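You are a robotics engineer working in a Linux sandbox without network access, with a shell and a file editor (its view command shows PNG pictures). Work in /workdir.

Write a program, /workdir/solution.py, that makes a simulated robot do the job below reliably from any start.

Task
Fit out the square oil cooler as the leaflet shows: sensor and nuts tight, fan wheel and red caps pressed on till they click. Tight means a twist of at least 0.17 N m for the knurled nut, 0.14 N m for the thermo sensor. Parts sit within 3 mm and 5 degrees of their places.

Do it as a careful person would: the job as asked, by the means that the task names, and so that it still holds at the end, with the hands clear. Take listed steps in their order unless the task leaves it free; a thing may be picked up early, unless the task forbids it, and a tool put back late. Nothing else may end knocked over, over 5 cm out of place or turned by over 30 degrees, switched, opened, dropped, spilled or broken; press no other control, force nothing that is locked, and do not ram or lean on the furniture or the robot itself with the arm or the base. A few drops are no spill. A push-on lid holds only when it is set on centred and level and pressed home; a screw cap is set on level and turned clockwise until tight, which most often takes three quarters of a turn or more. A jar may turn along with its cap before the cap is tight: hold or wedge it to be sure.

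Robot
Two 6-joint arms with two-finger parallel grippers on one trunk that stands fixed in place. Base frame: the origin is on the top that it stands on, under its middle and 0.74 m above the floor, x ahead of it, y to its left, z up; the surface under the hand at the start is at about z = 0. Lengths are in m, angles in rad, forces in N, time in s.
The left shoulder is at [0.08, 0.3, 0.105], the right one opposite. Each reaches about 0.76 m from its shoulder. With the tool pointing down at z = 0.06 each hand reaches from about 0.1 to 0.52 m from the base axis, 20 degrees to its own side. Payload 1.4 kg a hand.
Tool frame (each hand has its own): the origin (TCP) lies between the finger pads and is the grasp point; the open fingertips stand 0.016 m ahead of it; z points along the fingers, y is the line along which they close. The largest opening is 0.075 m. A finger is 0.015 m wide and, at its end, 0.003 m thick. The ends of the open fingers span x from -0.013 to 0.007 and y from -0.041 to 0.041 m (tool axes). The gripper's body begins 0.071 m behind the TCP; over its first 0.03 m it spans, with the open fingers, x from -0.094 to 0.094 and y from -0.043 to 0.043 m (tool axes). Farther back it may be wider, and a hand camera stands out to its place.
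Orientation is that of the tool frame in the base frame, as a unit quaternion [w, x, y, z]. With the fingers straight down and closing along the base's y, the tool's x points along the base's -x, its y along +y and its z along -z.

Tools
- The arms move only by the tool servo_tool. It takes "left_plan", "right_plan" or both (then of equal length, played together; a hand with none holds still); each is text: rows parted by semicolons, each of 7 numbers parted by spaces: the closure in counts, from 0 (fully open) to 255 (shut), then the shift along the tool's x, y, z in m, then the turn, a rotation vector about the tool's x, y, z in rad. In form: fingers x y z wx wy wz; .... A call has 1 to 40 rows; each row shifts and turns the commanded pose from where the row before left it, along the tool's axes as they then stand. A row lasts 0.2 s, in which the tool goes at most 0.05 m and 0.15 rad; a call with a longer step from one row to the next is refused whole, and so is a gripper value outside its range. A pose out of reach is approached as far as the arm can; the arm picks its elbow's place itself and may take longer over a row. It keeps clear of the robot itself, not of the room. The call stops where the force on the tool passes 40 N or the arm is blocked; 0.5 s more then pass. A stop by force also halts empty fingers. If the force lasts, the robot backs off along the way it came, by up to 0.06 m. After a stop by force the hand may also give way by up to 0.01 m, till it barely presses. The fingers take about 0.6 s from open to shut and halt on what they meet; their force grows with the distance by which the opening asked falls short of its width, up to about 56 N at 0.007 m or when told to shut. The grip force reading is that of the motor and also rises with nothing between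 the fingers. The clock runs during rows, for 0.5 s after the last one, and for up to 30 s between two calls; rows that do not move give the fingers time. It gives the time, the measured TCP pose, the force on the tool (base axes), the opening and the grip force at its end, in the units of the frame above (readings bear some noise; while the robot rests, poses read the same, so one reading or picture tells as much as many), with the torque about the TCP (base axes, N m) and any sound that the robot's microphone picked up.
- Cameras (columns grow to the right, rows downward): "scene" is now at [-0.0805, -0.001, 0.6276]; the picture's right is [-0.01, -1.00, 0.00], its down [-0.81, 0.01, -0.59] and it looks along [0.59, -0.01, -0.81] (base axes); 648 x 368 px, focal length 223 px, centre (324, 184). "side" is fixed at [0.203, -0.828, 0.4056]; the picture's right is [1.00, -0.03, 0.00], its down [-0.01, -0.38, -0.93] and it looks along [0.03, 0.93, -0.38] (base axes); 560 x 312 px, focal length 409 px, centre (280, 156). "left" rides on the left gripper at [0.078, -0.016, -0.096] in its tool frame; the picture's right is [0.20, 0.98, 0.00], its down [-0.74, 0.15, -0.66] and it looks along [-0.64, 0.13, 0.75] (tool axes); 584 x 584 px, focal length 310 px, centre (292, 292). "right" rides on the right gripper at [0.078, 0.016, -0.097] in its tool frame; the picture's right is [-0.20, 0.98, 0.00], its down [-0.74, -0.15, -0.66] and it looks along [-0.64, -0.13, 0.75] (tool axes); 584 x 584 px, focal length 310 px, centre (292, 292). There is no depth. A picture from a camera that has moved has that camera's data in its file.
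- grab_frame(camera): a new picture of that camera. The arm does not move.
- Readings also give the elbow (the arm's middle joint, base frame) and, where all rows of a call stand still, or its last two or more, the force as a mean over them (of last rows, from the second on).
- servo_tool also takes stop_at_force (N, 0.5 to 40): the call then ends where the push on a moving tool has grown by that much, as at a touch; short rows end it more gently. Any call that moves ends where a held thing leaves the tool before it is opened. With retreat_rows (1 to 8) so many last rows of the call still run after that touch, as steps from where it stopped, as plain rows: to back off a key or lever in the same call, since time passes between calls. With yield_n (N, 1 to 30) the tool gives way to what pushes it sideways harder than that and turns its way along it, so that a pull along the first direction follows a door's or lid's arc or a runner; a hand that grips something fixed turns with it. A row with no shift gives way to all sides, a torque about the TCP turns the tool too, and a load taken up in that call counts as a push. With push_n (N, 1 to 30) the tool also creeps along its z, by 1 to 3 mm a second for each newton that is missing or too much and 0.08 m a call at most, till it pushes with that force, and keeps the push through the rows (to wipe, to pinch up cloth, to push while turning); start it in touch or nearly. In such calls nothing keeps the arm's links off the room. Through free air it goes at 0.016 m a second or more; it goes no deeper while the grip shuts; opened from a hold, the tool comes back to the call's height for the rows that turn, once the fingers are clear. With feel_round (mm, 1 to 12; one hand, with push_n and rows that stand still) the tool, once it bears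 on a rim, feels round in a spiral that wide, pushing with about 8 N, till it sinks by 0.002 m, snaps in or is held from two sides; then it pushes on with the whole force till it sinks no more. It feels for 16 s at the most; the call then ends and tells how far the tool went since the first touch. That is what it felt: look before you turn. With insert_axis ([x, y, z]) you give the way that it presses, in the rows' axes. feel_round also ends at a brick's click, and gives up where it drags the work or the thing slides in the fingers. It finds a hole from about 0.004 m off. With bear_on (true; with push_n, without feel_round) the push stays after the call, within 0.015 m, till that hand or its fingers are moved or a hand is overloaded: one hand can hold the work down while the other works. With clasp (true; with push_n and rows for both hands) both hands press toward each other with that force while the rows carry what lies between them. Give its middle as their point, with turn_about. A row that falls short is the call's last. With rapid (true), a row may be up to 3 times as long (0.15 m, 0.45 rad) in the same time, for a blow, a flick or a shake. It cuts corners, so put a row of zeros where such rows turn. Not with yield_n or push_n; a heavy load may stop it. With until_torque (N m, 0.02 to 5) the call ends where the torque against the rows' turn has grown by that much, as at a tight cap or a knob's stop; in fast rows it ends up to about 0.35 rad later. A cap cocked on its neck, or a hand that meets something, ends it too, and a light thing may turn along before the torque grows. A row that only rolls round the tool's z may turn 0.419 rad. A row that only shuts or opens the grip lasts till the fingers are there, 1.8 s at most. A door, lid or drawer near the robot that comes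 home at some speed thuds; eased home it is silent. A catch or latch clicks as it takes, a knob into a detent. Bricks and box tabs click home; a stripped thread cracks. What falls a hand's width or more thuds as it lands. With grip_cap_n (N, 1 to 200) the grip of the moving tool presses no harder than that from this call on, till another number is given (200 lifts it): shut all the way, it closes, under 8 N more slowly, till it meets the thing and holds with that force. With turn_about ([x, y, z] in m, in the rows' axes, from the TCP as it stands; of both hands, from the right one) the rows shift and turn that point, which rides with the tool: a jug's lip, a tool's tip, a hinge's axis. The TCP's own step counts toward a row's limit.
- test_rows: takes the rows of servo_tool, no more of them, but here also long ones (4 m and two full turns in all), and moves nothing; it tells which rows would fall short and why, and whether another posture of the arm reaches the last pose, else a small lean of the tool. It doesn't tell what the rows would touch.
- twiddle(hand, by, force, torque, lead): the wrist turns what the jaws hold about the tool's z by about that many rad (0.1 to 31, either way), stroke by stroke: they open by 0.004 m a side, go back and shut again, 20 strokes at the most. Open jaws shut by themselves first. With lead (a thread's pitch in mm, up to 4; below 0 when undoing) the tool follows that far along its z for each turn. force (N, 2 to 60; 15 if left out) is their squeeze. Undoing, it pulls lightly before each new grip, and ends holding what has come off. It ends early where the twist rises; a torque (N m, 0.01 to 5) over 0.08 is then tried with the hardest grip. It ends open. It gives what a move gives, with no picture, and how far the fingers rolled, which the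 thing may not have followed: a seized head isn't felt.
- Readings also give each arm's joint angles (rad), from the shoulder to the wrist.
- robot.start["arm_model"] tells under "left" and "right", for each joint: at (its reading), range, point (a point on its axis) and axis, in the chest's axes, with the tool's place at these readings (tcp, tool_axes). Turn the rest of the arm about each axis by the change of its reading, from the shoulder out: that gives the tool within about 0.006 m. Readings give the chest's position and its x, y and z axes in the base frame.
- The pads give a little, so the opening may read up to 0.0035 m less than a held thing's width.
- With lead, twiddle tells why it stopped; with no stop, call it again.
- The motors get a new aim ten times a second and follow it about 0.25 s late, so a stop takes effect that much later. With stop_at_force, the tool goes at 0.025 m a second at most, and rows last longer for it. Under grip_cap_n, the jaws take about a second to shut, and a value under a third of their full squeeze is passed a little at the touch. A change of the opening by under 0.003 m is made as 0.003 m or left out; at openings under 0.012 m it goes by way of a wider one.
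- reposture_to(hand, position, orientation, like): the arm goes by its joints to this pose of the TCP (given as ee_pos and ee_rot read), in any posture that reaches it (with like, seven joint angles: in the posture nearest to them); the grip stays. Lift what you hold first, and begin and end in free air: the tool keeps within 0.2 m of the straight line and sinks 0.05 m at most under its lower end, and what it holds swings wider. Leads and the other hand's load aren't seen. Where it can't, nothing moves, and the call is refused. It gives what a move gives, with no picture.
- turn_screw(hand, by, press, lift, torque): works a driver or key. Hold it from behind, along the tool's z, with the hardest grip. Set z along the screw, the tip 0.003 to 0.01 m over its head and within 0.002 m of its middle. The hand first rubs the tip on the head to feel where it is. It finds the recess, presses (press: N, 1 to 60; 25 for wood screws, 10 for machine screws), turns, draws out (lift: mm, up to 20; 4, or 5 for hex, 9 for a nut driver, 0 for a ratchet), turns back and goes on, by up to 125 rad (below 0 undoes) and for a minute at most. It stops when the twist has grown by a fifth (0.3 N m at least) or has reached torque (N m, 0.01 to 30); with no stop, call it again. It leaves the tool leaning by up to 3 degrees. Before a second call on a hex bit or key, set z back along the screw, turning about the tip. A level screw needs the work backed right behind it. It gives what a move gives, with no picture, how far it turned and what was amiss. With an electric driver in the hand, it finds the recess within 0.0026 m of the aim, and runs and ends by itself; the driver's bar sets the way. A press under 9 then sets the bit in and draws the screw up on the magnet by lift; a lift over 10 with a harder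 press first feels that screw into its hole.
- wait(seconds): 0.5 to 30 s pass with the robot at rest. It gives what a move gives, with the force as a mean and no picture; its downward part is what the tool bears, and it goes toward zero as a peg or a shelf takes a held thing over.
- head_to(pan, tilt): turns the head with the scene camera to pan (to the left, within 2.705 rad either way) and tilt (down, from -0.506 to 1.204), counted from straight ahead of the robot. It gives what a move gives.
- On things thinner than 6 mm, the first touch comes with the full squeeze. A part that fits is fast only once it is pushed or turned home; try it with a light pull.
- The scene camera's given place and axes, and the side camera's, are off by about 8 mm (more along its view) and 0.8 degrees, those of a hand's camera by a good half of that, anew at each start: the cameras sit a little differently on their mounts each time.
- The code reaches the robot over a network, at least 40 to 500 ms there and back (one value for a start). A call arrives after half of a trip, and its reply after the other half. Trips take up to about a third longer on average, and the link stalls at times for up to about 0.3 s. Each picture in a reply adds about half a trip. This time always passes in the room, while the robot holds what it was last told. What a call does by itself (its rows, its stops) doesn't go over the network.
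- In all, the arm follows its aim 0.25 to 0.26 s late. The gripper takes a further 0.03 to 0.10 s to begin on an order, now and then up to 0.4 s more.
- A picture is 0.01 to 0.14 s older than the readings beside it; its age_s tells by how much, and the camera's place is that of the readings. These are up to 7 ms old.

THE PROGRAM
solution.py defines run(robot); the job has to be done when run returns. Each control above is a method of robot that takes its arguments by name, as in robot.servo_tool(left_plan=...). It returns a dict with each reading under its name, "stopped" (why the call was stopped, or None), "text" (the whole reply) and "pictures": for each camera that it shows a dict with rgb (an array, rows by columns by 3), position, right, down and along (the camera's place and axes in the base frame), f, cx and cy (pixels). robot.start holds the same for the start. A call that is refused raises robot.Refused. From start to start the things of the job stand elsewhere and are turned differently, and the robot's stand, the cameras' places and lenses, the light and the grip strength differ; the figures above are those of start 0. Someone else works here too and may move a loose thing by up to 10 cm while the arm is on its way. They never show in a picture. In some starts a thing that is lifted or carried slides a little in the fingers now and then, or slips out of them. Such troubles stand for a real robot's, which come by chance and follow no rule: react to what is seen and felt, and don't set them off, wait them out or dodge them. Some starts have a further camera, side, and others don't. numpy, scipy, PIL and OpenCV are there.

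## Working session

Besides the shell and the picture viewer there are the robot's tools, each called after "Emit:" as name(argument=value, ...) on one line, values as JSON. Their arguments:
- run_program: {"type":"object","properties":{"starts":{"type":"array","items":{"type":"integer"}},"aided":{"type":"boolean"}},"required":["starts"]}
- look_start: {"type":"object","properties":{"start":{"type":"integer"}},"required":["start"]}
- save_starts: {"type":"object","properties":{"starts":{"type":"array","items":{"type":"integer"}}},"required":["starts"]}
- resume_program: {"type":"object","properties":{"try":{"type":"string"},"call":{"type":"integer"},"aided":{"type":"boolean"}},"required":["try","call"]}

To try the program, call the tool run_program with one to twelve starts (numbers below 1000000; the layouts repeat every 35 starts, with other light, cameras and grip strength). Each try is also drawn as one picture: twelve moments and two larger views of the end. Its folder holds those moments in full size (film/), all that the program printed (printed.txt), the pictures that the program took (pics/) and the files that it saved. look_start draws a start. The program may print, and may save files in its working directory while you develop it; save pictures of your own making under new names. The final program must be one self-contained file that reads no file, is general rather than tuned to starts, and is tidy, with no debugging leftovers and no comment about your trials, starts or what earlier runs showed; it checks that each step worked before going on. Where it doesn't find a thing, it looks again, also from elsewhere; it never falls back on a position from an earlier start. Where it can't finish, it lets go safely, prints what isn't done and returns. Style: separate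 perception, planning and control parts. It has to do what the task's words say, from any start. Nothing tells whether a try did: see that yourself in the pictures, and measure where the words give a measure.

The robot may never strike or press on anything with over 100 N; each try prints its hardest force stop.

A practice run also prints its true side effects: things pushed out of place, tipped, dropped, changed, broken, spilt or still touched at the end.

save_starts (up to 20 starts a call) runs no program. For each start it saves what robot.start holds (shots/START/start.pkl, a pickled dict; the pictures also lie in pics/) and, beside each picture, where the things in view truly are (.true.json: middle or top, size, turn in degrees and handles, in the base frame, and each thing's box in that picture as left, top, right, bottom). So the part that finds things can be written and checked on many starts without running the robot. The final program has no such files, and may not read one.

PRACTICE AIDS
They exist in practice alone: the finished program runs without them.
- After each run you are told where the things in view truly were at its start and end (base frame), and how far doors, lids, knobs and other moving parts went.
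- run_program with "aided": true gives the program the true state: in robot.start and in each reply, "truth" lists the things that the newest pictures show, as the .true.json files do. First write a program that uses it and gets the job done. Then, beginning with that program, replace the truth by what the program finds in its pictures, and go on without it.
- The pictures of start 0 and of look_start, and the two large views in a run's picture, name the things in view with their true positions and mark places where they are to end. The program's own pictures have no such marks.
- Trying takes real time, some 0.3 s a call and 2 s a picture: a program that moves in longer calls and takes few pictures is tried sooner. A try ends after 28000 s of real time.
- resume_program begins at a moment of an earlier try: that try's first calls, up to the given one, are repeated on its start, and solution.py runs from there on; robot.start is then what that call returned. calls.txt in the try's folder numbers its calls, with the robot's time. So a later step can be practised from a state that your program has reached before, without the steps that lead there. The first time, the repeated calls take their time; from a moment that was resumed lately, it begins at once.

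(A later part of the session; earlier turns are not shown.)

```bash
cd /workdir && cat src/d_tracker.py src/e_belief.py
```

```text
# ======================================================================================
# Perception: fitting an outline to the edges of a picture
# ======================================================================================

class Picture:
    def __init__(self, data):
        self.rgb = np.ascontiguousarray(data["rgb"], np.uint8)
        self.size = np.array(self.rgb.shape[1::-1])
        self.focal = float(data["f"])
        self.centre = np.array([data["cx"], data["cy"]]) - 0.5
        axes = np.array([data["right"], data["down"], data["along"]]).T
        self.read_pose = pose(data["position"], Rotation.from_matrix(axes).as_matrix())
        self.smooth = cv2.GaussianBlur(self.rgb.astype(np.float32), (0, 0), 0.7)

    def project(self, points):
        return self.focal * points[..., :2] / np.maximum(points[..., 2:], 1e-3) + self.centre

    def rays(self, pixels):
        flat = (np.asarray(pixels) - self.centre) / self.focal
        return np.concatenate([flat, np.ones(flat.shape[:-1] + (1,))], -1)

    def contains(self, pixels, margin=3):
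        return ((pixels >= margin) & (pixels <= self.size - 1 - margin)).all(-1)

    def sample(self, pixels):
        return cv2.remap(self.smooth, pixels.astype(np.float32), None, cv2.INTER_LINEAR,
                         borderMode=cv2.BORDER_REPLICATE)


def contrast(inner, outer):
    """Of steps in colour: the rise in grey, the size, and how much they count (0 to 1)."""
    third = np.full(3, 1 / 3, np.float32)
    step = inner - outer
    rise = step @ third
    power = np.maximum(2 * (step * step) @ third - rise * rise, 0)
    floor = 3.0 + 0.03 * ((inner + outer) @ third)
    return rise, np.sqrt(power), power / (power + floor * floor)


class Outline:
    """The visible outline of solids at a pose in the camera's frame."""

    def __init__(self, picture, solids, frame, covers=()):
        self.picture = picture
        eye = inverse(frame)[:3, 3]
        strokes = [stroke for solid in solids for stroke in solid.strokes(eye)]
        local = np.vstack([s[0] for s in strokes])
        points = apply(frame, local)
        pixels = picture.project(points)
        facing = ~hidden([(solids, np.eye(4))], local, eye)
        self.shown = facing & (points[:, 2] > 0.02) & picture.contains(pixels)
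        self.shown[self.shown] = ~hidden(covers, points[self.shown], np.zeros(3))
        self.share = self.shown.sum() / max(facing.sum(), 1)
        counts = [len(s[0]) for s in strokes]
        self.shade = np.repeat([s[2] for s in strokes], counts)[self.shown]
        self.stroke = np.repeat(np.arange(len(strokes)), counts)[self.shown]
        self.local, points, self.pixels = local[self.shown], points[self.shown], pixels[self.shown]
        lens = np.zeros((len(points), 2, 3))
        lens[:, 0, 0] = lens[:, 1, 1] = 1
        lens[:, :, 2] = -points[:, :2] / points[:, 2:]
        lens = lens @ frame[:3, :3] * (picture.focal / points[:, 2])[:, None, None]
        tangents = np.vstack([s[1] for s in strokes])[self.shown]
        self.along = unit(np.einsum("nij,nj->ni", lens, tangents))
        self.inward = np.c_[self.along[:, 1], -self.along[:, 0]]
        self.flow = np.concatenate([lens, np.cross(self.local[:, None], lens)], 2)
        self.slope = np.einsum("ni,nij->nj", self.inward, self.flow)

    def __len__(self):
        return len(self.pixels)

    def edges(self, reach):
        """Offsets (pixels, inward) and weights of the edges that cross each normal."""
        offsets = np.arange(-reach - 2, reach + 3)
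        across = self.pixels[:, None] + offsets[:, None] * self.inward[:, None]
        profile = np.mean([self.picture.sample(across + t * self.along[:, None])
                           for t in (-1.3, 0, 1.3)], 0)
        rise, size, weight = contrast(profile[:, 2:], profile[:, :-2])
        size = np.where(self.shade[:, None] * rise < 0, 0, size)
        before, middle, after = size[:, :-2], size[:, 1:-1], size[:, 2:]
        peak = (middle > before) & (middle >= after)
        fine = 0.5 * (after - before) / np.maximum(2 * middle - before - after, 1e-6)
        strongest = cv2.dilate(size.astype(np.float32), np.ones((1, 7), np.uint8))[:, 1:-1]
        weight = peak * weight[:, 1:-1] * np.minimum(1, 2 * middle / (strongest + 1e-6)) ** 2
        return offsets[2:-2] + fine.clip(-0.5, 0.5), weight

    def support(self):
        """The share that lies on edges. Strokes too close to be told apart count less, and less strictly."""
        a, b = KDTree(self.pixels).query_pairs(4.0, output_type="ndarray").T
        close = ((self.stroke[a] != self.stroke[b]) & (np.abs((self.along[a] * self.along[b]).sum(1)) > 0.9)
                 & (np.abs(((self.pixels[a] - self.pixels[b]) * self.inward[a]).sum(1)) < 2.0))
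        crowded = np.isin(np.arange(len(self)), [a[close], b[close]])
        offsets, weights = self.edges(4)
        hits = (weights * np.exp(-0.5 * (offsets / (0.8 + 0.5 * crowded[:, None])) ** 2)).max(1)
        return float(np.average(hits, weights=1 - 0.6 * crowded))


@dataclass
class Fit:
    frame: np.ndarray
    support: float = 0.0      # the share of the visible outline that lies on edges
    share: float = 0.0        # the share of the outline that is in view
    surprise: float = 0.0     # the distance from the guess, in standard deviations
    information: np.ndarray = field(default_factory=lambda: np.zeros((6, 6)))
    pull: np.ndarray = field(default_factory=lambda: np.zeros(6))
    count: int = 0            # of the outline's visible points

    @property
    def merit(self):
        return self.support - 0.002 * self.surprise ** 2

    @property
    def evidence(self):
        """Unlike the merit, this grows with the number of edges that are accounted for."""
        return self.count * (self.merit - 0.42)


def settle_outline(picture, solids, guess, covariance, covers, twist, widths):
    """Draws the outline onto the nearest edges, heeding ever nearer ones."""
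    stiffness = np.linalg.inv(covariance)
    for width in widths:
        outline = Outline(picture, solids, guess @ from_twist(twist), covers)
        if len(outline) < 8:
            return Fit(guess)
        offsets, weights = outline.edges(int(2.5 * width + 2))
        origin = twist
        for _ in range(3):
            miss = offsets - (outline.slope @ (twist - origin))[:, None]
            belief = weights * np.exp(-0.5 * (miss / width) ** 2)
            total = belief.sum(1)
            wanted = (belief * offsets).sum(1) / (total + 1e-9) + outline.slope @ origin
            trust = total / (total + 0.25)
            crowd = np.bincount(outline.stroke, trust)[outline.stroke]
            weighted = outline.slope.T * trust / (0.3 * width ** 2 * (1 + crowd / 8))
            information, pull = weighted @ outline.slope, weighted @ wanted
            twist = np.linalg.solve(information + stiffness, pull)
    return Fit(guess @ from_twist(twist), outline.support(), outline.share,
               float(np.sqrt(twist @ stiffness @ twist)), information, pull, len(outline))


class EdgeChart:
    """Says for many poses at once how well an outline would lie on the edges of a picture."""
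    WAYS = 8

    def __init__(self, outline, guess, reach):
        picture = self.picture = outline.picture
        self.guess = guess
        self.corner = np.maximum(outline.pixels.min(0) - reach, 0).astype(int)
        far = (outline.pixels.max(0) + reach).astype(int)
        patch = picture.smooth[self.corner[1]:far[1], self.corner[0]:far[0]]
        pick = np.unique(np.linspace(0, len(outline) - 1, 170).astype(int))
        self.points = outline.local[pick].T.astype(np.float32)
        angle = np.arctan2(outline.inward[pick, 1], outline.inward[pick, 0])
        turns, way = np.divmod(np.round(angle * self.WAYS / np.pi).astype(int), self.WAYS)
        shade = outline.shade[pick] * np.where(turns % 2, -1, 1)
        layers, self.layer = np.unique(np.c_[way, shade], axis=0, return_inverse=True)
        dx, dy = (cv2.Sobel(patch, -1, i, 1 - i, scale=0.125) for i in (1, 0))
        steepest = contrast(dx, -dx)[1] ** 2 + contrast(dy, -dy)[1] ** 2 + 1e-6
        self.layers = []
        for way, group in itertools.groupby(layers, lambda layer: layer[0]):
            angle = way * np.pi / self.WAYS
            half = dx * np.float32(np.cos(angle)) + dy * np.float32(np.sin(angle))
            rise, size, weight = contrast(patch + half, patch - half)
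            weight = 255 * weight * np.minimum(size * size / steepest, 1) ** 4
            self.layers += [np.where(shade * rise < 0, 0, weight).astype(np.uint8) for _, shade in group]

    def scores(self, twists, slack):
        box = np.ones((2 * int(slack / 2) + 1,) * 2, np.uint8)
        chart = np.array([cv2.GaussianBlur(cv2.dilate(layer, box), (0, 0), 0.6 * slack)
                          for layer in self.layers])
        chart = np.pad(chart, ((0, 0), (1, 1), (1, 1)), constant_values=50)
        scores = []
        for batch in np.array_split(twists, len(twists) // 1000 + 1):
            turns = (self.guess[:3, :3] @ Rotation.from_rotvec(batch[:, 3:]).as_matrix()).astype(np.float32)
            points = (turns.reshape(-1, 3) @ self.points).reshape(len(batch), 3, -1)
            points += apply(self.guess, batch[:, :3]).astype(np.float32)[..., None]
            zoom = self.picture.focal / np.maximum(points[:, 2], 1e-3)
            column, row = ((points[:, i] * zoom + float(self.picture.centre[i] - self.corner[i] + 1.5))
                           .clip(0, chart.shape[2 - i] - 1).astype(np.int32) for i in (0, 1))
            cell = (self.layer.astype(np.int32) * chart.shape[1] + row) * chart.shape[2] + column
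            scores.append(chart.ravel()[cell].mean(1))
        return np.concatenate(scores)


def likely_twists(outline, guess, covariance):
    """A few twists off the guess that lay the outline near edges, by a narrowing random search."""
    root = np.linalg.cholesky(covariance)
    _, doubts, ways = np.linalg.svd(outline.flow.reshape(-1, 6) @ root / np.sqrt(len(outline)),
                                    full_matrices=False)
    if doubts[0] < 1.2:
        return []
    basis = ways @ root.T
    chart = EdgeChart(outline, guess, 4 * doubts[0] + 6)
    chance = np.random.default_rng(0)
    count = int(np.clip(25 * np.prod(1 + doubts / 2.5), 300, 60000))
    matters = doubts > 0.5
    crowd = chance.normal(0, 1.3, (count, 6)) * matters
    for slack, keep, stir in ((4, 300, 1.5), (3, 150, 1.1), (2, 80, 0.8), (2, 40, 0.5), (1, 40, 0)):
        merit = chart.scores(crowd @ basis, slack) - 0.3 * (crowd ** 2).sum(1)
        crowd = crowd[np.argsort(-merit)[:min(keep, count // 12)]]
        if stir:
            young = np.repeat(crowd, 20, 0)
            young += chance.normal(0, 1, young.shape) * np.minimum(stir / (doubts + 1e-9), 0.5) * matters
            crowd = np.vstack([crowd, young])
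    distinct = []
    for member in crowd:
        if all(norm((member - other) * doubts) > 3 for other in distinct):
            distinct.append(member)
    return [member @ basis for member in distinct[:3]]


def fit_outline(picture, solids, guess, covariance, covers=()):
    """The pose near the guess (camera frame; covariance of a twist in the guess's frame)."""
    covariance = covariance + 1e-12 * np.eye(6)
    outline = Outline(picture, solids, guess, covers)
    if len(outline) < 8:
        return Fit(guess)
    fits = [settle_outline(picture, solids, guess, covariance, covers, twist, (2.0, 1.4, 1.0))
            for twist in [np.zeros(6)] + likely_twists(outline, guess, covariance)]
    best = max(fits, key=lambda fit: fit.merit)
    return settle_outline(picture, solids, guess, covariance, covers,
                          to_twist(inverse(guess) @ best.frame), (1.5, 1.0, 0.8))


# ======================================================================================
# Perception: what is believed about arms, cameras and things, and how pictures change it
# ======================================================================================

class Belief:
    """An extended Kalman filter. Each member owns a slot of it and takes its corrections."""

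    def __init__(self):
        self.members, self.covariance = [], np.zeros((0, 0))

    def enrol(self, member, covariance):
        first = len(self.covariance)
        self.members.append(member)
        self.covariance = block_diag(self.covariance, covariance)
        return slice(first, len(self.covariance))

    def forget(self, slot, covariance, kept=0.0):
        self.covariance[slot] *= kept
        self.covariance[:, slot] *= kept
        self.covariance[slot, slot] += covariance

    def redefine(self, slot, slope):
        self.covariance[slot] = slope @ self.covariance
        self.covariance[:, slot] = self.covariance @ slope.T

    def learn(self, link, observer, information, pull):
        """Takes in a measure of the twist by which the link is off, as the observer sees it."""
        back, slope = inverse(link.frame(observer)), link.slope(observer)
        cross = self.covariance @ slope.T
        gain = cross @ np.linalg.inv(np.eye(6) + information @ slope @ cross)
        change = np.zeros(len(cross))
        for _ in range(2):
            bent = to_twist(back @ link.frame(observer)) - slope @ change
            step = gain @ (pull - information @ bent) - change
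            change += step
            for member in self.members:
                member.correct(step[member.slot])
        self.covariance -= gain @ information @ cross.T
        self.covariance = (self.covariance + self.covariance.T) / 2


class Base:
    def __init__(self):
        self.belief = Belief()

    def frame(self):
        return np.eye(4)

    def jacobian(self):
        return np.zeros((6, len(self.belief.covariance)))


class Link:
    """A pose that rides on a parent and is known only roughly."""

    def __init__(self, parent, local, covariance):
        self.parent, self.local, self.belief = parent, local, parent.belief
        self.slot = self.belief.enrol(self, covariance)

    def frame(self, observer=None):
        frame = self.parent.frame() @ self.local
        return frame if observer is None else inverse(observer.frame()) @ frame

    def jacobian(self):
        out = self.parent.jacobian()
        out[:, self.slot] = adjoint(self.frame())
        return out

    def slope(self, observer):
        return adjoint(inverse(self.frame())) @ (self.jacobian() - observer.jacobian())

    def doubt(self, observer):
        slope = self.slope(observer)
        return slope @ self.belief.covariance @ slope.T

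    def correct(self, change):
        self.local = self.local @ from_twist(change)

    def loosen(self, covariance):
        self.belief.forget(self.slot, covariance, kept=1.0)

    def put(self, parent, local, covariance):
        self.parent, self.local = parent, local
        self.belief.forget(self.slot, covariance)

    def pass_to(self, parent):
        self.belief.redefine(self.slot, self.slope(parent))
        self.parent, self.local = parent, self.frame(parent)


def flat_spread(shift, turn):
    """The doubt about a thing that stands on something level."""
    return spread(shift, shift, 0.1 * MM, 0.05 * DEG, 0.05 * DEG, turn)


class Thing(Link):
    def __init__(self, kind, base):
        super().__init__(base, np.eye(4), np.zeros((6, 6)))
        self.kind, self.known = kind, False
        self.fallen = False     # it may lie any way up, and on top of other things
        self.glimpsed = False   # it has been seen from too far to be sure which way up it lies

    def put(self, parent, local, covariance):
        super().put(parent, local, covariance)
        self.known = True

    @property
    def place(self):
        return self.frame()[:3, 3]

    @property
    def middle(self):
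        return apply(self.frame(), self.kind.middle)

    @property
    def tipped(self):
        return tilt_of(self.frame()) > 30 * DEG

    def distance(self, points):
        local = apply(inverse(upright(*self.middle, yaw_of(self.frame()))), points)
        return np.min([bulk.distance(local) for bulk in self.kind.bulks], 0)

    def drift(self, shift, turn):
        """The doubt that comes of its sliding over a level surface."""
        level = adjoint(pose(matrix=self.frame()[:3, :3].T))
        return level @ flat_spread(shift, turn) @ level.T


class Hand:
    """An arm's readings and their errors: a lasting fault at each joint, and a passing play."""
    USUAL_FAULTS = mm((0, 0, -2, 0, -15, 0), (0, 0, 0, 0, 12, 0), *[[0] * 6] * 5)
    FAULT_SIZES = mm((20, 15, 8, 5, 10, 8), (1.5, 1.5, 1.5, 3, 15, 3), (1.5, 1.5, 1.5, 8, 8, 8),
                     (1.5, 1.5, 1.5, 6, 65, 6), (1, 1, 1, 4, 4, 32), (1, 1, 1, 55, 8, 8), (1, 1, 1, 3, 3, 3))
    PLAY = spread(*mm(4, 3, 3, 4, 4, 6))
    MOUNTS = {"left": from_twist(mm(78.3, -16.35, -96.8, -599.4, -488.1, 1303.7)),
              "right": from_twist(mm(78.3, 16.35, -96.8, -515.0, -632.3, 1689.8))}

    def __init__(self, side, base, reply):
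        self.side, self.belief = side, base.belief
        self.slot = self.belief.enrol(self, block_diag(self.PLAY, spread(*self.FAULT_SIZES.ravel())))
        self.play, self.faults = np.zeros(6), [from_twist(fault) for fault in self.USUAL_FAULTS]
        self.camera = Link(self, self.MOUNTS[side], spread(*mm(3, 3, 5), *[0.3 * DEG] * 3))
        self.fingers = Link(self, np.eye(4), np.zeros((6, 6)))
        self.posture, self.force = np.zeros(6), np.zeros(3)
        self.refused = []       # postures at which the arm would go no farther
        self.note(reply)
        # In its home posture the tool's position, if not its attitude, is read nearly right.
        self.belief.learn(self.fingers, base, spread(1, 1, 1, 0, 0, 0) / (2 * MM) ** 2, np.zeros(6))

    def note(self, reply):
        def reading(name):
            return np.array(reply[f"{self.side}_{name}"], float)

        posture, force = self.posture, self.force
        self.read_pose = pose(reading("ee_pos"), Rotation.from_quat(np.roll(reading("ee_rot"), -1)).as_matrix())
        self.posture = joint_angles(self.side, self.read_pose)
        self.width, self.force = float(reading("width")), reading("wrist_force")
        self.unsettle(0.01 + norm(self.posture - posture) / 0.6 + (norm(self.force - force) / 15) ** 2)

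    def unsettle(self, amount):
        kept = np.exp(-amount)
        self.play *= kept
        self.belief.forget(slice(self.slot.start, self.slot.start + 6), (1 - kept ** 2) * self.PLAY, kept)
        self.frames = self.frames_at(self.posture)

    def frames_at(self, postures):
        return link_frames(self.side, postures + self.play, self.faults)

    def tool_at(self, postures):
        return self.frames_at(postures)[-1]

    def posture_for(self, tools):
        """The joint readings at which the tool truly has these poses."""
        postures = joint_angles(self.side, tools)
        for _ in range(3):
            postures = joint_angles(self.side, tools @ inverse(self.tool_at(postures)) @ tool_pose(self.side, postures))
        return postures

    def true_posture(self, postures):
        return joint_angles(self.side, self.tool_at(postures))

    def room(self, postures):
        return np.minimum(joint_room(postures), joint_room(self.true_posture(postures)))

    def frame(self):
        return self.frames[-1]

    def jacobian(self):
        joints = [adjoint(frame)[:, 3 + axis, None] for frame, axis in zip(self.frames, AXES)]
        seats = [frame @ turned(axis, -angle) for frame, axis, angle in zip(self.frames, AXES, self.posture + self.play)]
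        out = np.zeros((6, len(self.belief.covariance)))
        out[:, self.slot] = np.hstack(joints + [adjoint(frame) for frame in seats + self.frames[-1:]])
        return out

    def correct(self, change):
        self.play += change[:6]
        self.faults = [fault @ from_twist(twist) for fault, twist in zip(self.faults, change[6:].reshape(7, 6))]
        self.frames = self.frames_at(self.posture)
```

```bash
cd /workdir && cat src/f_scene.py src/g_finder.py
```

```text
class View:
    """A picture with its camera. It holds until the camera, or what it shows, moves."""
    FAINT, SOME, ENOUGH, PLENTY = 0.37, 0.45, 0.5, 0.68      # shares of an outline that lie on edges

    def __init__(self, scene, camera, picture):
        self.scene, self.camera, self.picture = scene, camera, picture

    def robot_covers(self):
        covers, back = [], inverse(self.camera.frame())
        for hand in self.scene.hands.values():
            if hand.camera is self.camera:
                covers.append((gripper_blocks(hand.width), back @ hand.frame()))
            else:
                covers.append(([Balls(*robot_balls(hand.side, hand.frames, hand.width))], back))
        return covers

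    def covers(self, thing, guess):
        """The solids that may stand between the camera and a thing."""
        def cone(kind, frame):
            middle = apply(frame, kind.middle)
            size = np.hypot(kind.radius, kind.height / 2) / norm(middle)
            return unit(middle), np.arcsin(size) if size < 1 else np.pi

        covers, (way, width) = self.robot_covers(), cone(thing.kind, guess)
        for other in self.scene.known(thing is self.scene.cooler):
            frame = other.frame(self.camera)
            other_way, other_width = cone(other.kind, frame)
            if other is not thing and way @ other_way > np.cos(min(np.pi, width + other_width)):
                covers.append((other.kind.solids, frame))
        return covers

    def share(self, thing):
        guess = thing.frame(self.camera)
        return Outline(self.picture, thing.kind.solids, guess, self.covers(thing, guess)).share

    def match(self, thing, doubt):
        guess = thing.frame(self.camera)
        doubt = doubt + spread(*[0.7 * MM] * 3, *[0.2 * DEG] * 3)
        covers = self.covers(thing, guess)
        fit = fit_outline(self.picture, thing.kind.solids, guess, doubt, covers)
        fit.support /= thing.kind.clarity
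        if thing.kind is COOLER and fit.support > self.ENOUGH:
            marks = [Outline(self.picture, cooler_marks(), fit.frame @ turned(2, yaw), covers) for yaw in (0, np.pi)]
            if min(map(len, marks)) > 40 and marks[1].support() > max(marks[0].support() + 0.1, 0.4):
                fit.support = 0.4
        return fit

    def accept(self, link, fit, size, roughness):
        """Learns from a fit, allowing for the faults of an outline of that size."""
        eye, size = inverse(fit.frame)[:3, 3], size * np.sqrt(fit.share)
        faults = spread(1, 1, 1, *[1.3 / size] * 3)
        faults[:3, :3] += np.outer(eye, eye) / size ** 2
        damping = np.linalg.inv(np.eye(6) + fit.information @ faults * roughness ** 2)
        link.belief.learn(link, self.camera, damping @ fit.information, damping @ fit.pull)

    def locate(self, thing, leeway=None, least=SOME, share=0.05):
        """Whether the thing is where it is believed to be, or within a leeway. Refines the belief."""
        if leeway is None:
            leeway = thing.drift(5 * MM, 4 * DEG * bool(thing.kind.folds or thing.tipped))
        doubt = 1.5 * thing.doubt(self.camera)
        fit = self.match(thing, doubt)
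        found = fit.support > least and fit.share > share and fit.surprise < 5
        if leeway.any() and fit.share and (fit.support < self.PLENTY or fit.surprise > 4):
            other = self.match(thing, doubt + leeway)
            better = other.merit > fit.merit + 0.03 / np.sqrt(fit.share) or fit.surprise > 4 or not found
            if better and other.support > least + 0.05 and other.share > 0.15 and other.surprise < 5:
                fit, found = other, True
                thing.loosen(leeway)
        if found:
            self.accept(thing, fit, thing.kind.radius, thing.kind.roughness)
        return found

    def review(self, reach, skip=()):
        """Locates the things on the bench that are in plain view, and forgets those that are gone."""
        for thing in self.scene.known():
            away = norm(thing.frame(self.camera)[:3, 3])
            if thing.parent is self.scene.base and thing not in skip and away < min(reach, 50 * thing.kind.radius):
                share = self.share(thing)
                if share > 0.3 and not self.locate(thing) and share > 0.6 and thing.kind in PARTS + CLUTTER:
                    thing.known = False


class Scene:
    def __init__(self, robot):
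        self.robot, self.base = robot, Base()
        self.hands = {side: Hand(side, self.base, robot.start) for side in BASES}
        self.head = Link(self.base, np.eye(4), np.zeros((6, 6)))
        self.head_camera = Link(self.head, np.eye(4), spread(*mm(6, 6, 10), *[0.6 * DEG] * 3))
        self.things = [Thing(kind, self.base) for kind in KINDS for _ in range(kind.count)]
        self.bench, self.cooler = self.all(BENCH) + self.all(COOLER)
        self.pictures = {name: Picture(robot.start["pictures"][name]) for name in ("scene", *BASES)}
        for hand in self.hands.values():
            self.calibrate(hand)

    def all(self, kind):
        return [thing for thing in self.things if thing.kind is kind]

    def known(self, riders=False):
        """The things whose places are known; if asked, also those that ride on a lost cooler."""
        return [thing for thing in self.things
                if thing.known and (riders or self.cooler.known or not isinstance(thing.parent, Thing))]

    def loose(self, kind):
        return [thing for thing in self.all(kind) if thing.parent is self.base]

    def note_fall(self, thing):
        """Like things that are not known cannot be told from the fallen one, so they count as fallen too."""
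        thing.pass_to(self.base)
        thing.known = False
        for other in self.loose(thing.kind):
            other.fallen |= not other.known

    def note(self, reply):
        for hand in self.hands.values():
            hand.note(reply)

    def view(self, name):
        if name in self.hands:
            return View(self, self.hands[name].camera, self.pictures[name])
        self.head.local = self.pictures[name].read_pose
        return View(self, self.head_camera, self.pictures[name])

    def look(self, name):
        self.pictures[name] = Picture(self.robot.grab_frame(camera=name)["pictures"][name])
        return self.view(name)

    def calibrate(self, hand):
        """Learns how a hand's camera sits from how it sees the open fingers."""
        view, fingers = self.view(hand.side), hand.fingers
        fit = fit_outline(view.picture, finger_outline(hand.width), fingers.frame(hand.camera),
                          fingers.doubt(hand.camera))
        if fit.support > 0.7:
            view.accept(fingers, fit, 40 * MM, 0.15 * MM)

    def clearance(self, spots, without=()):
        """How far spots on the bench are from the nearest thing that stands on it."""
        return np.min([bulk.distance(spots) for bulk in ROBOT_STANDS]
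                      + [thing.distance(spots) for thing in self.known()
                         if thing.parent is self.base and thing not in without], 0)

    def free_spots(self, step, room, without=()):
        middle, half = BENCH_TOP.middle, BENCH_TOP.half - room
        grid = np.mgrid[-half[0]:half[0]:step, -half[1]:half[1]:step, :1].reshape(3, -1).T
        spots = apply(self.bench.frame(), grid + middle) * (1, 1, 0)
        return spots[self.clearance(spots, without) > room]

    def spots_on_cooler(self, step, height):
        return apply(raised(self.cooler.frame(), height), np.mgrid[-0.14:0.14:step, -0.09:0.09:step, :1].reshape(3, -1).T)


# ======================================================================================
# Perception: finding things by their colours
# ======================================================================================

def ring(radius, z, count=8):
    return mm(*wreath(count, radius, z, 0))[:, :3]


def oblong(x, y, z):
    return mm(*[(x * i, y * j, z) for i in (-1, -0.5, 0, 0.5, 1) for j in (-1, 0, 1) if j or abs(i) == 1])


# For each kind its tint, points that have the tint, and points round it that have not.
LOOKS = {
    COOLER: ("grey", [oblong(122, 68, 44), oblong(60, 25, 44)], oblong(165, 110, 25)),
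    SHROUD: ("black", [ring(68, 30, 12), ring(18, 6, 4), ring(102, 50, 4), ring(102, 10, 4), ring(95, 30, 4)],
             apply(turned(2, 45 * DEG), np.vstack([ring(105, 30, 4), ring(120, 30, 4)]))),
    GUARD: ("black", [ring(13, 12)], ring(38, 8, 12)),
    TRAY: ("red", [oblong(45, 38, 15)], oblong(85, 78, 15)),
    WHEEL: ("orange", [ring(14, 20, 6), ring(42, 8, 12)], ring(80, 8, 12)),
    MOTOR: ("steel", [ring(9, 26, 4), ring(19, 26)], ring(42, 16, 10)),
    INSULATOR: ("black", [ring(9, 6, 5), ring(5, 26, 5)], ring(36, 16, 10)),
    SENSOR: ("brass", [ring(9, 13)], ring(27, 12, 10)),
    CAP: ("red", [ring(9, 11)], ring(25, 8, 10)),
    NUT: ("brass", [ring(8, 12)], ring(23, 10, 10)),
    SPACER: ("black", [ring(6.5, 8)], ring(19, 6, 10)),
}


def ramp(value, start, end):
    return np.clip((value - start) / (end - start), 0, 1)


class Finder:
    """Looks in one view for the things whose places are not known."""

    def __init__(self, view):
        self.view, self.scene, self.picture = view, view.scene, view.picture
        self.back = inverse(view.camera.frame())
        mask = self.open_pixels()
        self.mask, self.tints = mask.astype(np.float32), self.tint_maps(mask)

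    def pixels(self, points):
        return self.picture.project(apply(self.back, points))

    def blinds(self):
        return [thing for thing in self.scene.known() if thing.kind is not GUARD]

    def open_pixels(self):
        """A mask of where the bench top is not hidden by anything known."""
        size, cell = self.picture.size, 6
        grid = np.stack(np.meshgrid(*[np.arange(cell / 2, length, cell) for length in size]), -1)
        rays, eye = self.picture.rays(grid.reshape(-1, 2)), inverse(self.back)
        points = rays * ((eye[2, 3] - 10 * MM) / np.maximum(-rays @ eye[2, :3], 0.1))[:, None]
        covers = self.view.robot_covers() + [(thing.kind.solids, self.back @ thing.frame()) for thing in self.blinds()]
        on_bench = BENCH_TOP.distance(apply(inverse(self.back @ self.scene.bench.frame()), points)) < 20 * MM
        mask = (on_bench & ~hidden(covers, points, np.zeros(3))).reshape(grid.shape[:2])
        return cv2.resize(mask.astype(np.float32), tuple(size)) > 0.9

    def tint_maps(self, mask):
        """How much each pixel has each tint, judged against the bench top's colour."""
        shade = np.log(self.picture.smooth + 6)
        bench = (shade[mask] if mask.sum() > 1000 else shade.reshape(-1, 3))[::7]
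        shade = shade - np.median(bench[bench.mean(1) >= np.median(bench.mean(1))], 0)
        light, red, yellow = shade.mean(2), shade[..., 0] - shade[..., 1], shade[..., 1] - shade[..., 2]
        black = ramp(light, -0.5, -0.85) * ramp(yellow, 0.25, 0.1) * ramp(red, 0.25, 0.12)
        tints = {"red": ramp(red, 0.45, 0.85) * ramp(yellow, 0.55, 0.25),
                 "orange": ramp(red, 0.35, 0.55) * ramp(yellow, 0.4, 0.7),
                 "brass": ramp(yellow, 0.12, 0.33) * ramp(red, 0.5, 0.35),
                 "steel": ramp(red + yellow, -0.05, -0.15), "black": black,
                 "grey": np.maximum(black, ramp(red + yellow, -0.04, -0.11))}
        return {name: (tint * mask).astype(np.float32) for name, tint in tints.items()}

    def spots(self, kind):
        return self.scene.free_spots(3 * MM + kind.radius / 15, min(kind.radius / 3, 20 * MM))

    def proposals(self, kind, spots, least=0.45):
        """Likely poses of a kind of thing, as pairs of score and pose."""
        tint, inner, outer = LOOKS[kind]
        spots = spots[self.picture.contains(self.pixels(spots)) & (norm(apply(self.back, spots)) < 50 * kind.radius)]
        if not len(spots):
            return []

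        seen, layers = apply(self.back, spots[:32000]).astype(np.float32), np.dstack([self.tints[tint], self.mask])

        def mean(points, least):
            pixels = self.picture.project(seen[:, None] + (points @ self.back[:3, :3].T).astype(np.float32))
            tinted, shown = cv2.remap(layers, pixels.astype(np.float32), None, cv2.INTER_LINEAR).mean(1).T
            return tinted / np.maximum(shown, least)

        turns = turned(2, np.arange(0, {1: 180, 2: 180, 4: 90}.get(kind.folds, 1), 11.25) * DEG)
        turns = turns[:1] if kind is GUARD else turns
        table = np.array([mean(apply(turn, np.vstack(inner)), 0.65) - mean(apply(turn, outer), 0.3) for turn in turns])
        scores, out = table.max(0), []
        while len(out) < kind.count + 2 + 3 * (kind.radius < 20 * MM) and scores.max() > least:
            best = scores.argmax()
            near = norm(spots[:len(scores)] - spots[best]) < 1.6 * kind.radius
            middle = spots[:len(scores)][near & (scores > scores[best] - 0.03)].mean(0)
            out.append((scores[best], pose(middle) @ turns[table[:, best].argmax()]))
            scores[near] = 0
        return out

    def trial(self, thing, frame):
        """Fits a thing that is seen in a direction, however unsure the camera's own pose is."""
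        kind, camera = thing.kind, self.view.camera
        turn = {0: 0.01, 1: 8, 2: 30, 4: 10}.get(kind.folds, 15) * DEG
        Link.put(thing, self.scene.base, frame, flat_spread(50 * MM, turn))
        sight = unit(inverse(thing.frame(camera))[:3, 3])
        across = block_diag(np.eye(3) - np.outer(sight, sight), np.zeros((3, 3))) / (3 * MM + kind.radius / 18) ** 2
        return self.view.match(thing, np.linalg.inv(np.linalg.inv(thing.doubt(camera)) + across))

    def best_trial(self, thing, frame):
        """Also tries the turns that the colours cannot tell apart."""
        fits = [self.trial(thing, frame)]
        if fits[0].support > 0.3:
            fits += [self.trial(thing, frame @ turned(2, yaw * DEG))
                     for yaw in {COOLER: (180,), GUARD: (30, 60), SENSOR: (30,)}.get(thing.kind, ())]
        return max(fits, key=lambda fit: fit.merit)

    def unknown(self, kind):
        return next((thing for thing in self.scene.all(kind) if not (thing.known or thing.fallen)), None)

    def discover(self, kinds):
        """Fits all proposals; where two kinds claim one place, the better fit has it."""
        claims, shrouded = [], self.scene.all(SHROUD)[0].parent is self.scene.cooler
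        for kind in filter(self.unknown, kinds):
            for score, frame in self.proposals(kind, self.spots(kind)):
                fit = self.best_trial(self.unknown(kind), frame)
                share = min(1.0, fit.share * (2 if kind is COOLER and shrouded else 1))
                if share > 0.4 and fit.support > 0.52 + 0.2 * (1 - share) + 0.15 * (1 - score):
                    claims.append((fit.merit + 0.2 * score, kind, fit.frame))
        for _, kind, seen in sorted(claims, key=lambda claim: -claim[0]):
            eye, thing = self.view.camera.frame(), self.unknown(kind)
            ray = eye[:3, :3] @ seen[:3, 3]
            place = eye[:3, 3] - ray * eye[2, 3] / ray[2]
            if thing and self.scene.clearance(place) > min(kind.radius / 2, 20 * MM):
                fit = self.trial(thing, upright(*place, yaw_of(eye @ seen)))
                if fit.support > View.ENOUGH:
                    self.view.accept(thing, fit, kind.radius, kind.roughness)
                    thing.known = True


class FallFinder(Finder):
    """Looks for a fallen part. It may lie any way up, on the bench or at some heights on the cooler."""
    PERCHES = {SENSOR: (45, 52), CAP: (45, 54), SPACER: (45,), SHROUD: (52, 132), MOTOR: (45, 63),
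               WHEEL: (50, 92, 117), GUARD: (60, 122, 138), NUT: (45, 124)}

    def __init__(self, view, thing):
        self.thing, self.kind = thing, thing.kind
        super().__init__(view)

    def blinds(self):
        return [thing for thing in super().blinds()
                if thing.kind not in PARTS or LOOKS[thing.kind][0] == LOOKS[self.kind][0]]

    def places(self):
        kind, step = self.kind, 3 * MM + self.kind.radius / 15
        yield from self.proposals(kind, self.scene.free_spots(step, 4 * MM), 0.35)
        for height in mm(*self.PERCHES[kind]):
            yield from self.proposals(kind, self.scene.spots_on_cooler(step, height), 0.25)[:3]

    def trials(self):
        kind, large = self.kind, self.kind.radius > 50 * MM
        attitudes = list(turned(2, np.array({GUARD: (0, 30, 60), SENSOR: (0, 30)}.get(kind, (0,))) * DEG))
        for rest in kind.rests:
            attitudes += [rest] if rest[2, 2] < -0.99 else list(turned(2, np.arange(12) * 30 * DEG) @ rest)
        for score, place in self.places():
            height, tilt = ((8 if large else 3) * MM, 7 * DEG) if place[2, 3] > 0 else (1 * MM, 3 * DEG)
            for attitude in attitudes:
                turn = 15 * DEG if kind.folds or abs(attitude[2, 2]) < 0.99 else 0.0
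                level = adjoint(pose(kind.middle, attitude[:3, :3].T))
                doubt = level @ spread(*[4 * MM + kind.radius / 12] * 2, height, tilt, tilt, turn) @ level.T
                Link.put(self.thing, self.scene.base, place @ attitude, doubt)
                fit = self.view.match(self.thing, self.thing.doubt(self.view.camera))
                if fit.share > 0.4 and fit.support > 0.52 + 0.2 * (1 - fit.share) + 0.1 * (1 - score):
                    yield fit, place @ attitude, doubt

    def find(self):
        trials = list(self.trials())
        if trials:
            fit, frame, doubt = max(trials, key=lambda trial: trial[0].evidence)
            self.thing.put(self.scene.base, frame, doubt)
            self.view.accept(self.thing, fit, self.kind.radius, self.kind.roughness)
            self.thing.glimpsed = bool(self.kind.rests) and norm(fit.frame[:3, 3]) > 0.2


def discover(view):
    """Finds what it can of the things that are not known: the fallen ones, the large ones, the rest."""
    last_seen = {thing: thing.local for thing in view.scene.things if not thing.known}
    for thing in last_seen:
        if thing.fallen:
            FallFinder(view, thing).find()
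    for large in (True, False):
        kinds = {thing.kind for thing in view.scene.things if not (thing.known or thing.fallen)}
        kinds = [kind for kind in LOOKS if kind in kinds and (kind.radius > 50 * MM) == large]
        if set(kinds) & set(PARTS):
            Finder(view).discover(kinds)
    for thing, local in last_seen.items():
        if not thing.known:
            thing.local = local


def find_room(view):
    """Whether the bench and its leaflets are known, after this view from the head."""
    scene, bench = view.scene, view.scene.bench

    def find(thing, frames, doubt):
        fits = []
        for frame in frames:
            Link.put(thing, scene.base, frame, doubt)
            fits.append(view.match(thing, thing.doubt(view.camera)))
        best = int(np.argmax([fit.merit * (fit.share > 0.3) for fit in fits]))
        if fits[best].support > 0.62 and fits[best].share > 0.3:
            thing.put(scene.base, frames[best], doubt)
            view.accept(thing, fits[best], thing.kind.radius, thing.kind.roughness)

    if not bench.known:
        find(bench, [upright(0, y) for y in np.arange(0.3, 1.2, 0.1)], flat_spread(40 * MM, 0.5 * DEG))
    for leaflet, sides in zip(scene.all(LEAFLET), ((-0.35, -0.5, -0.65), (-0.95, -1.1, -1.25))):
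        if bench.known and not leaflet.known:
            find(leaflet, [bench.frame() @ upright(0.52, y) for y in sides], flat_spread(45 * MM, 1.5 * DEG))
    return all(thing.known for thing in scene.all(LEAFLET))
```

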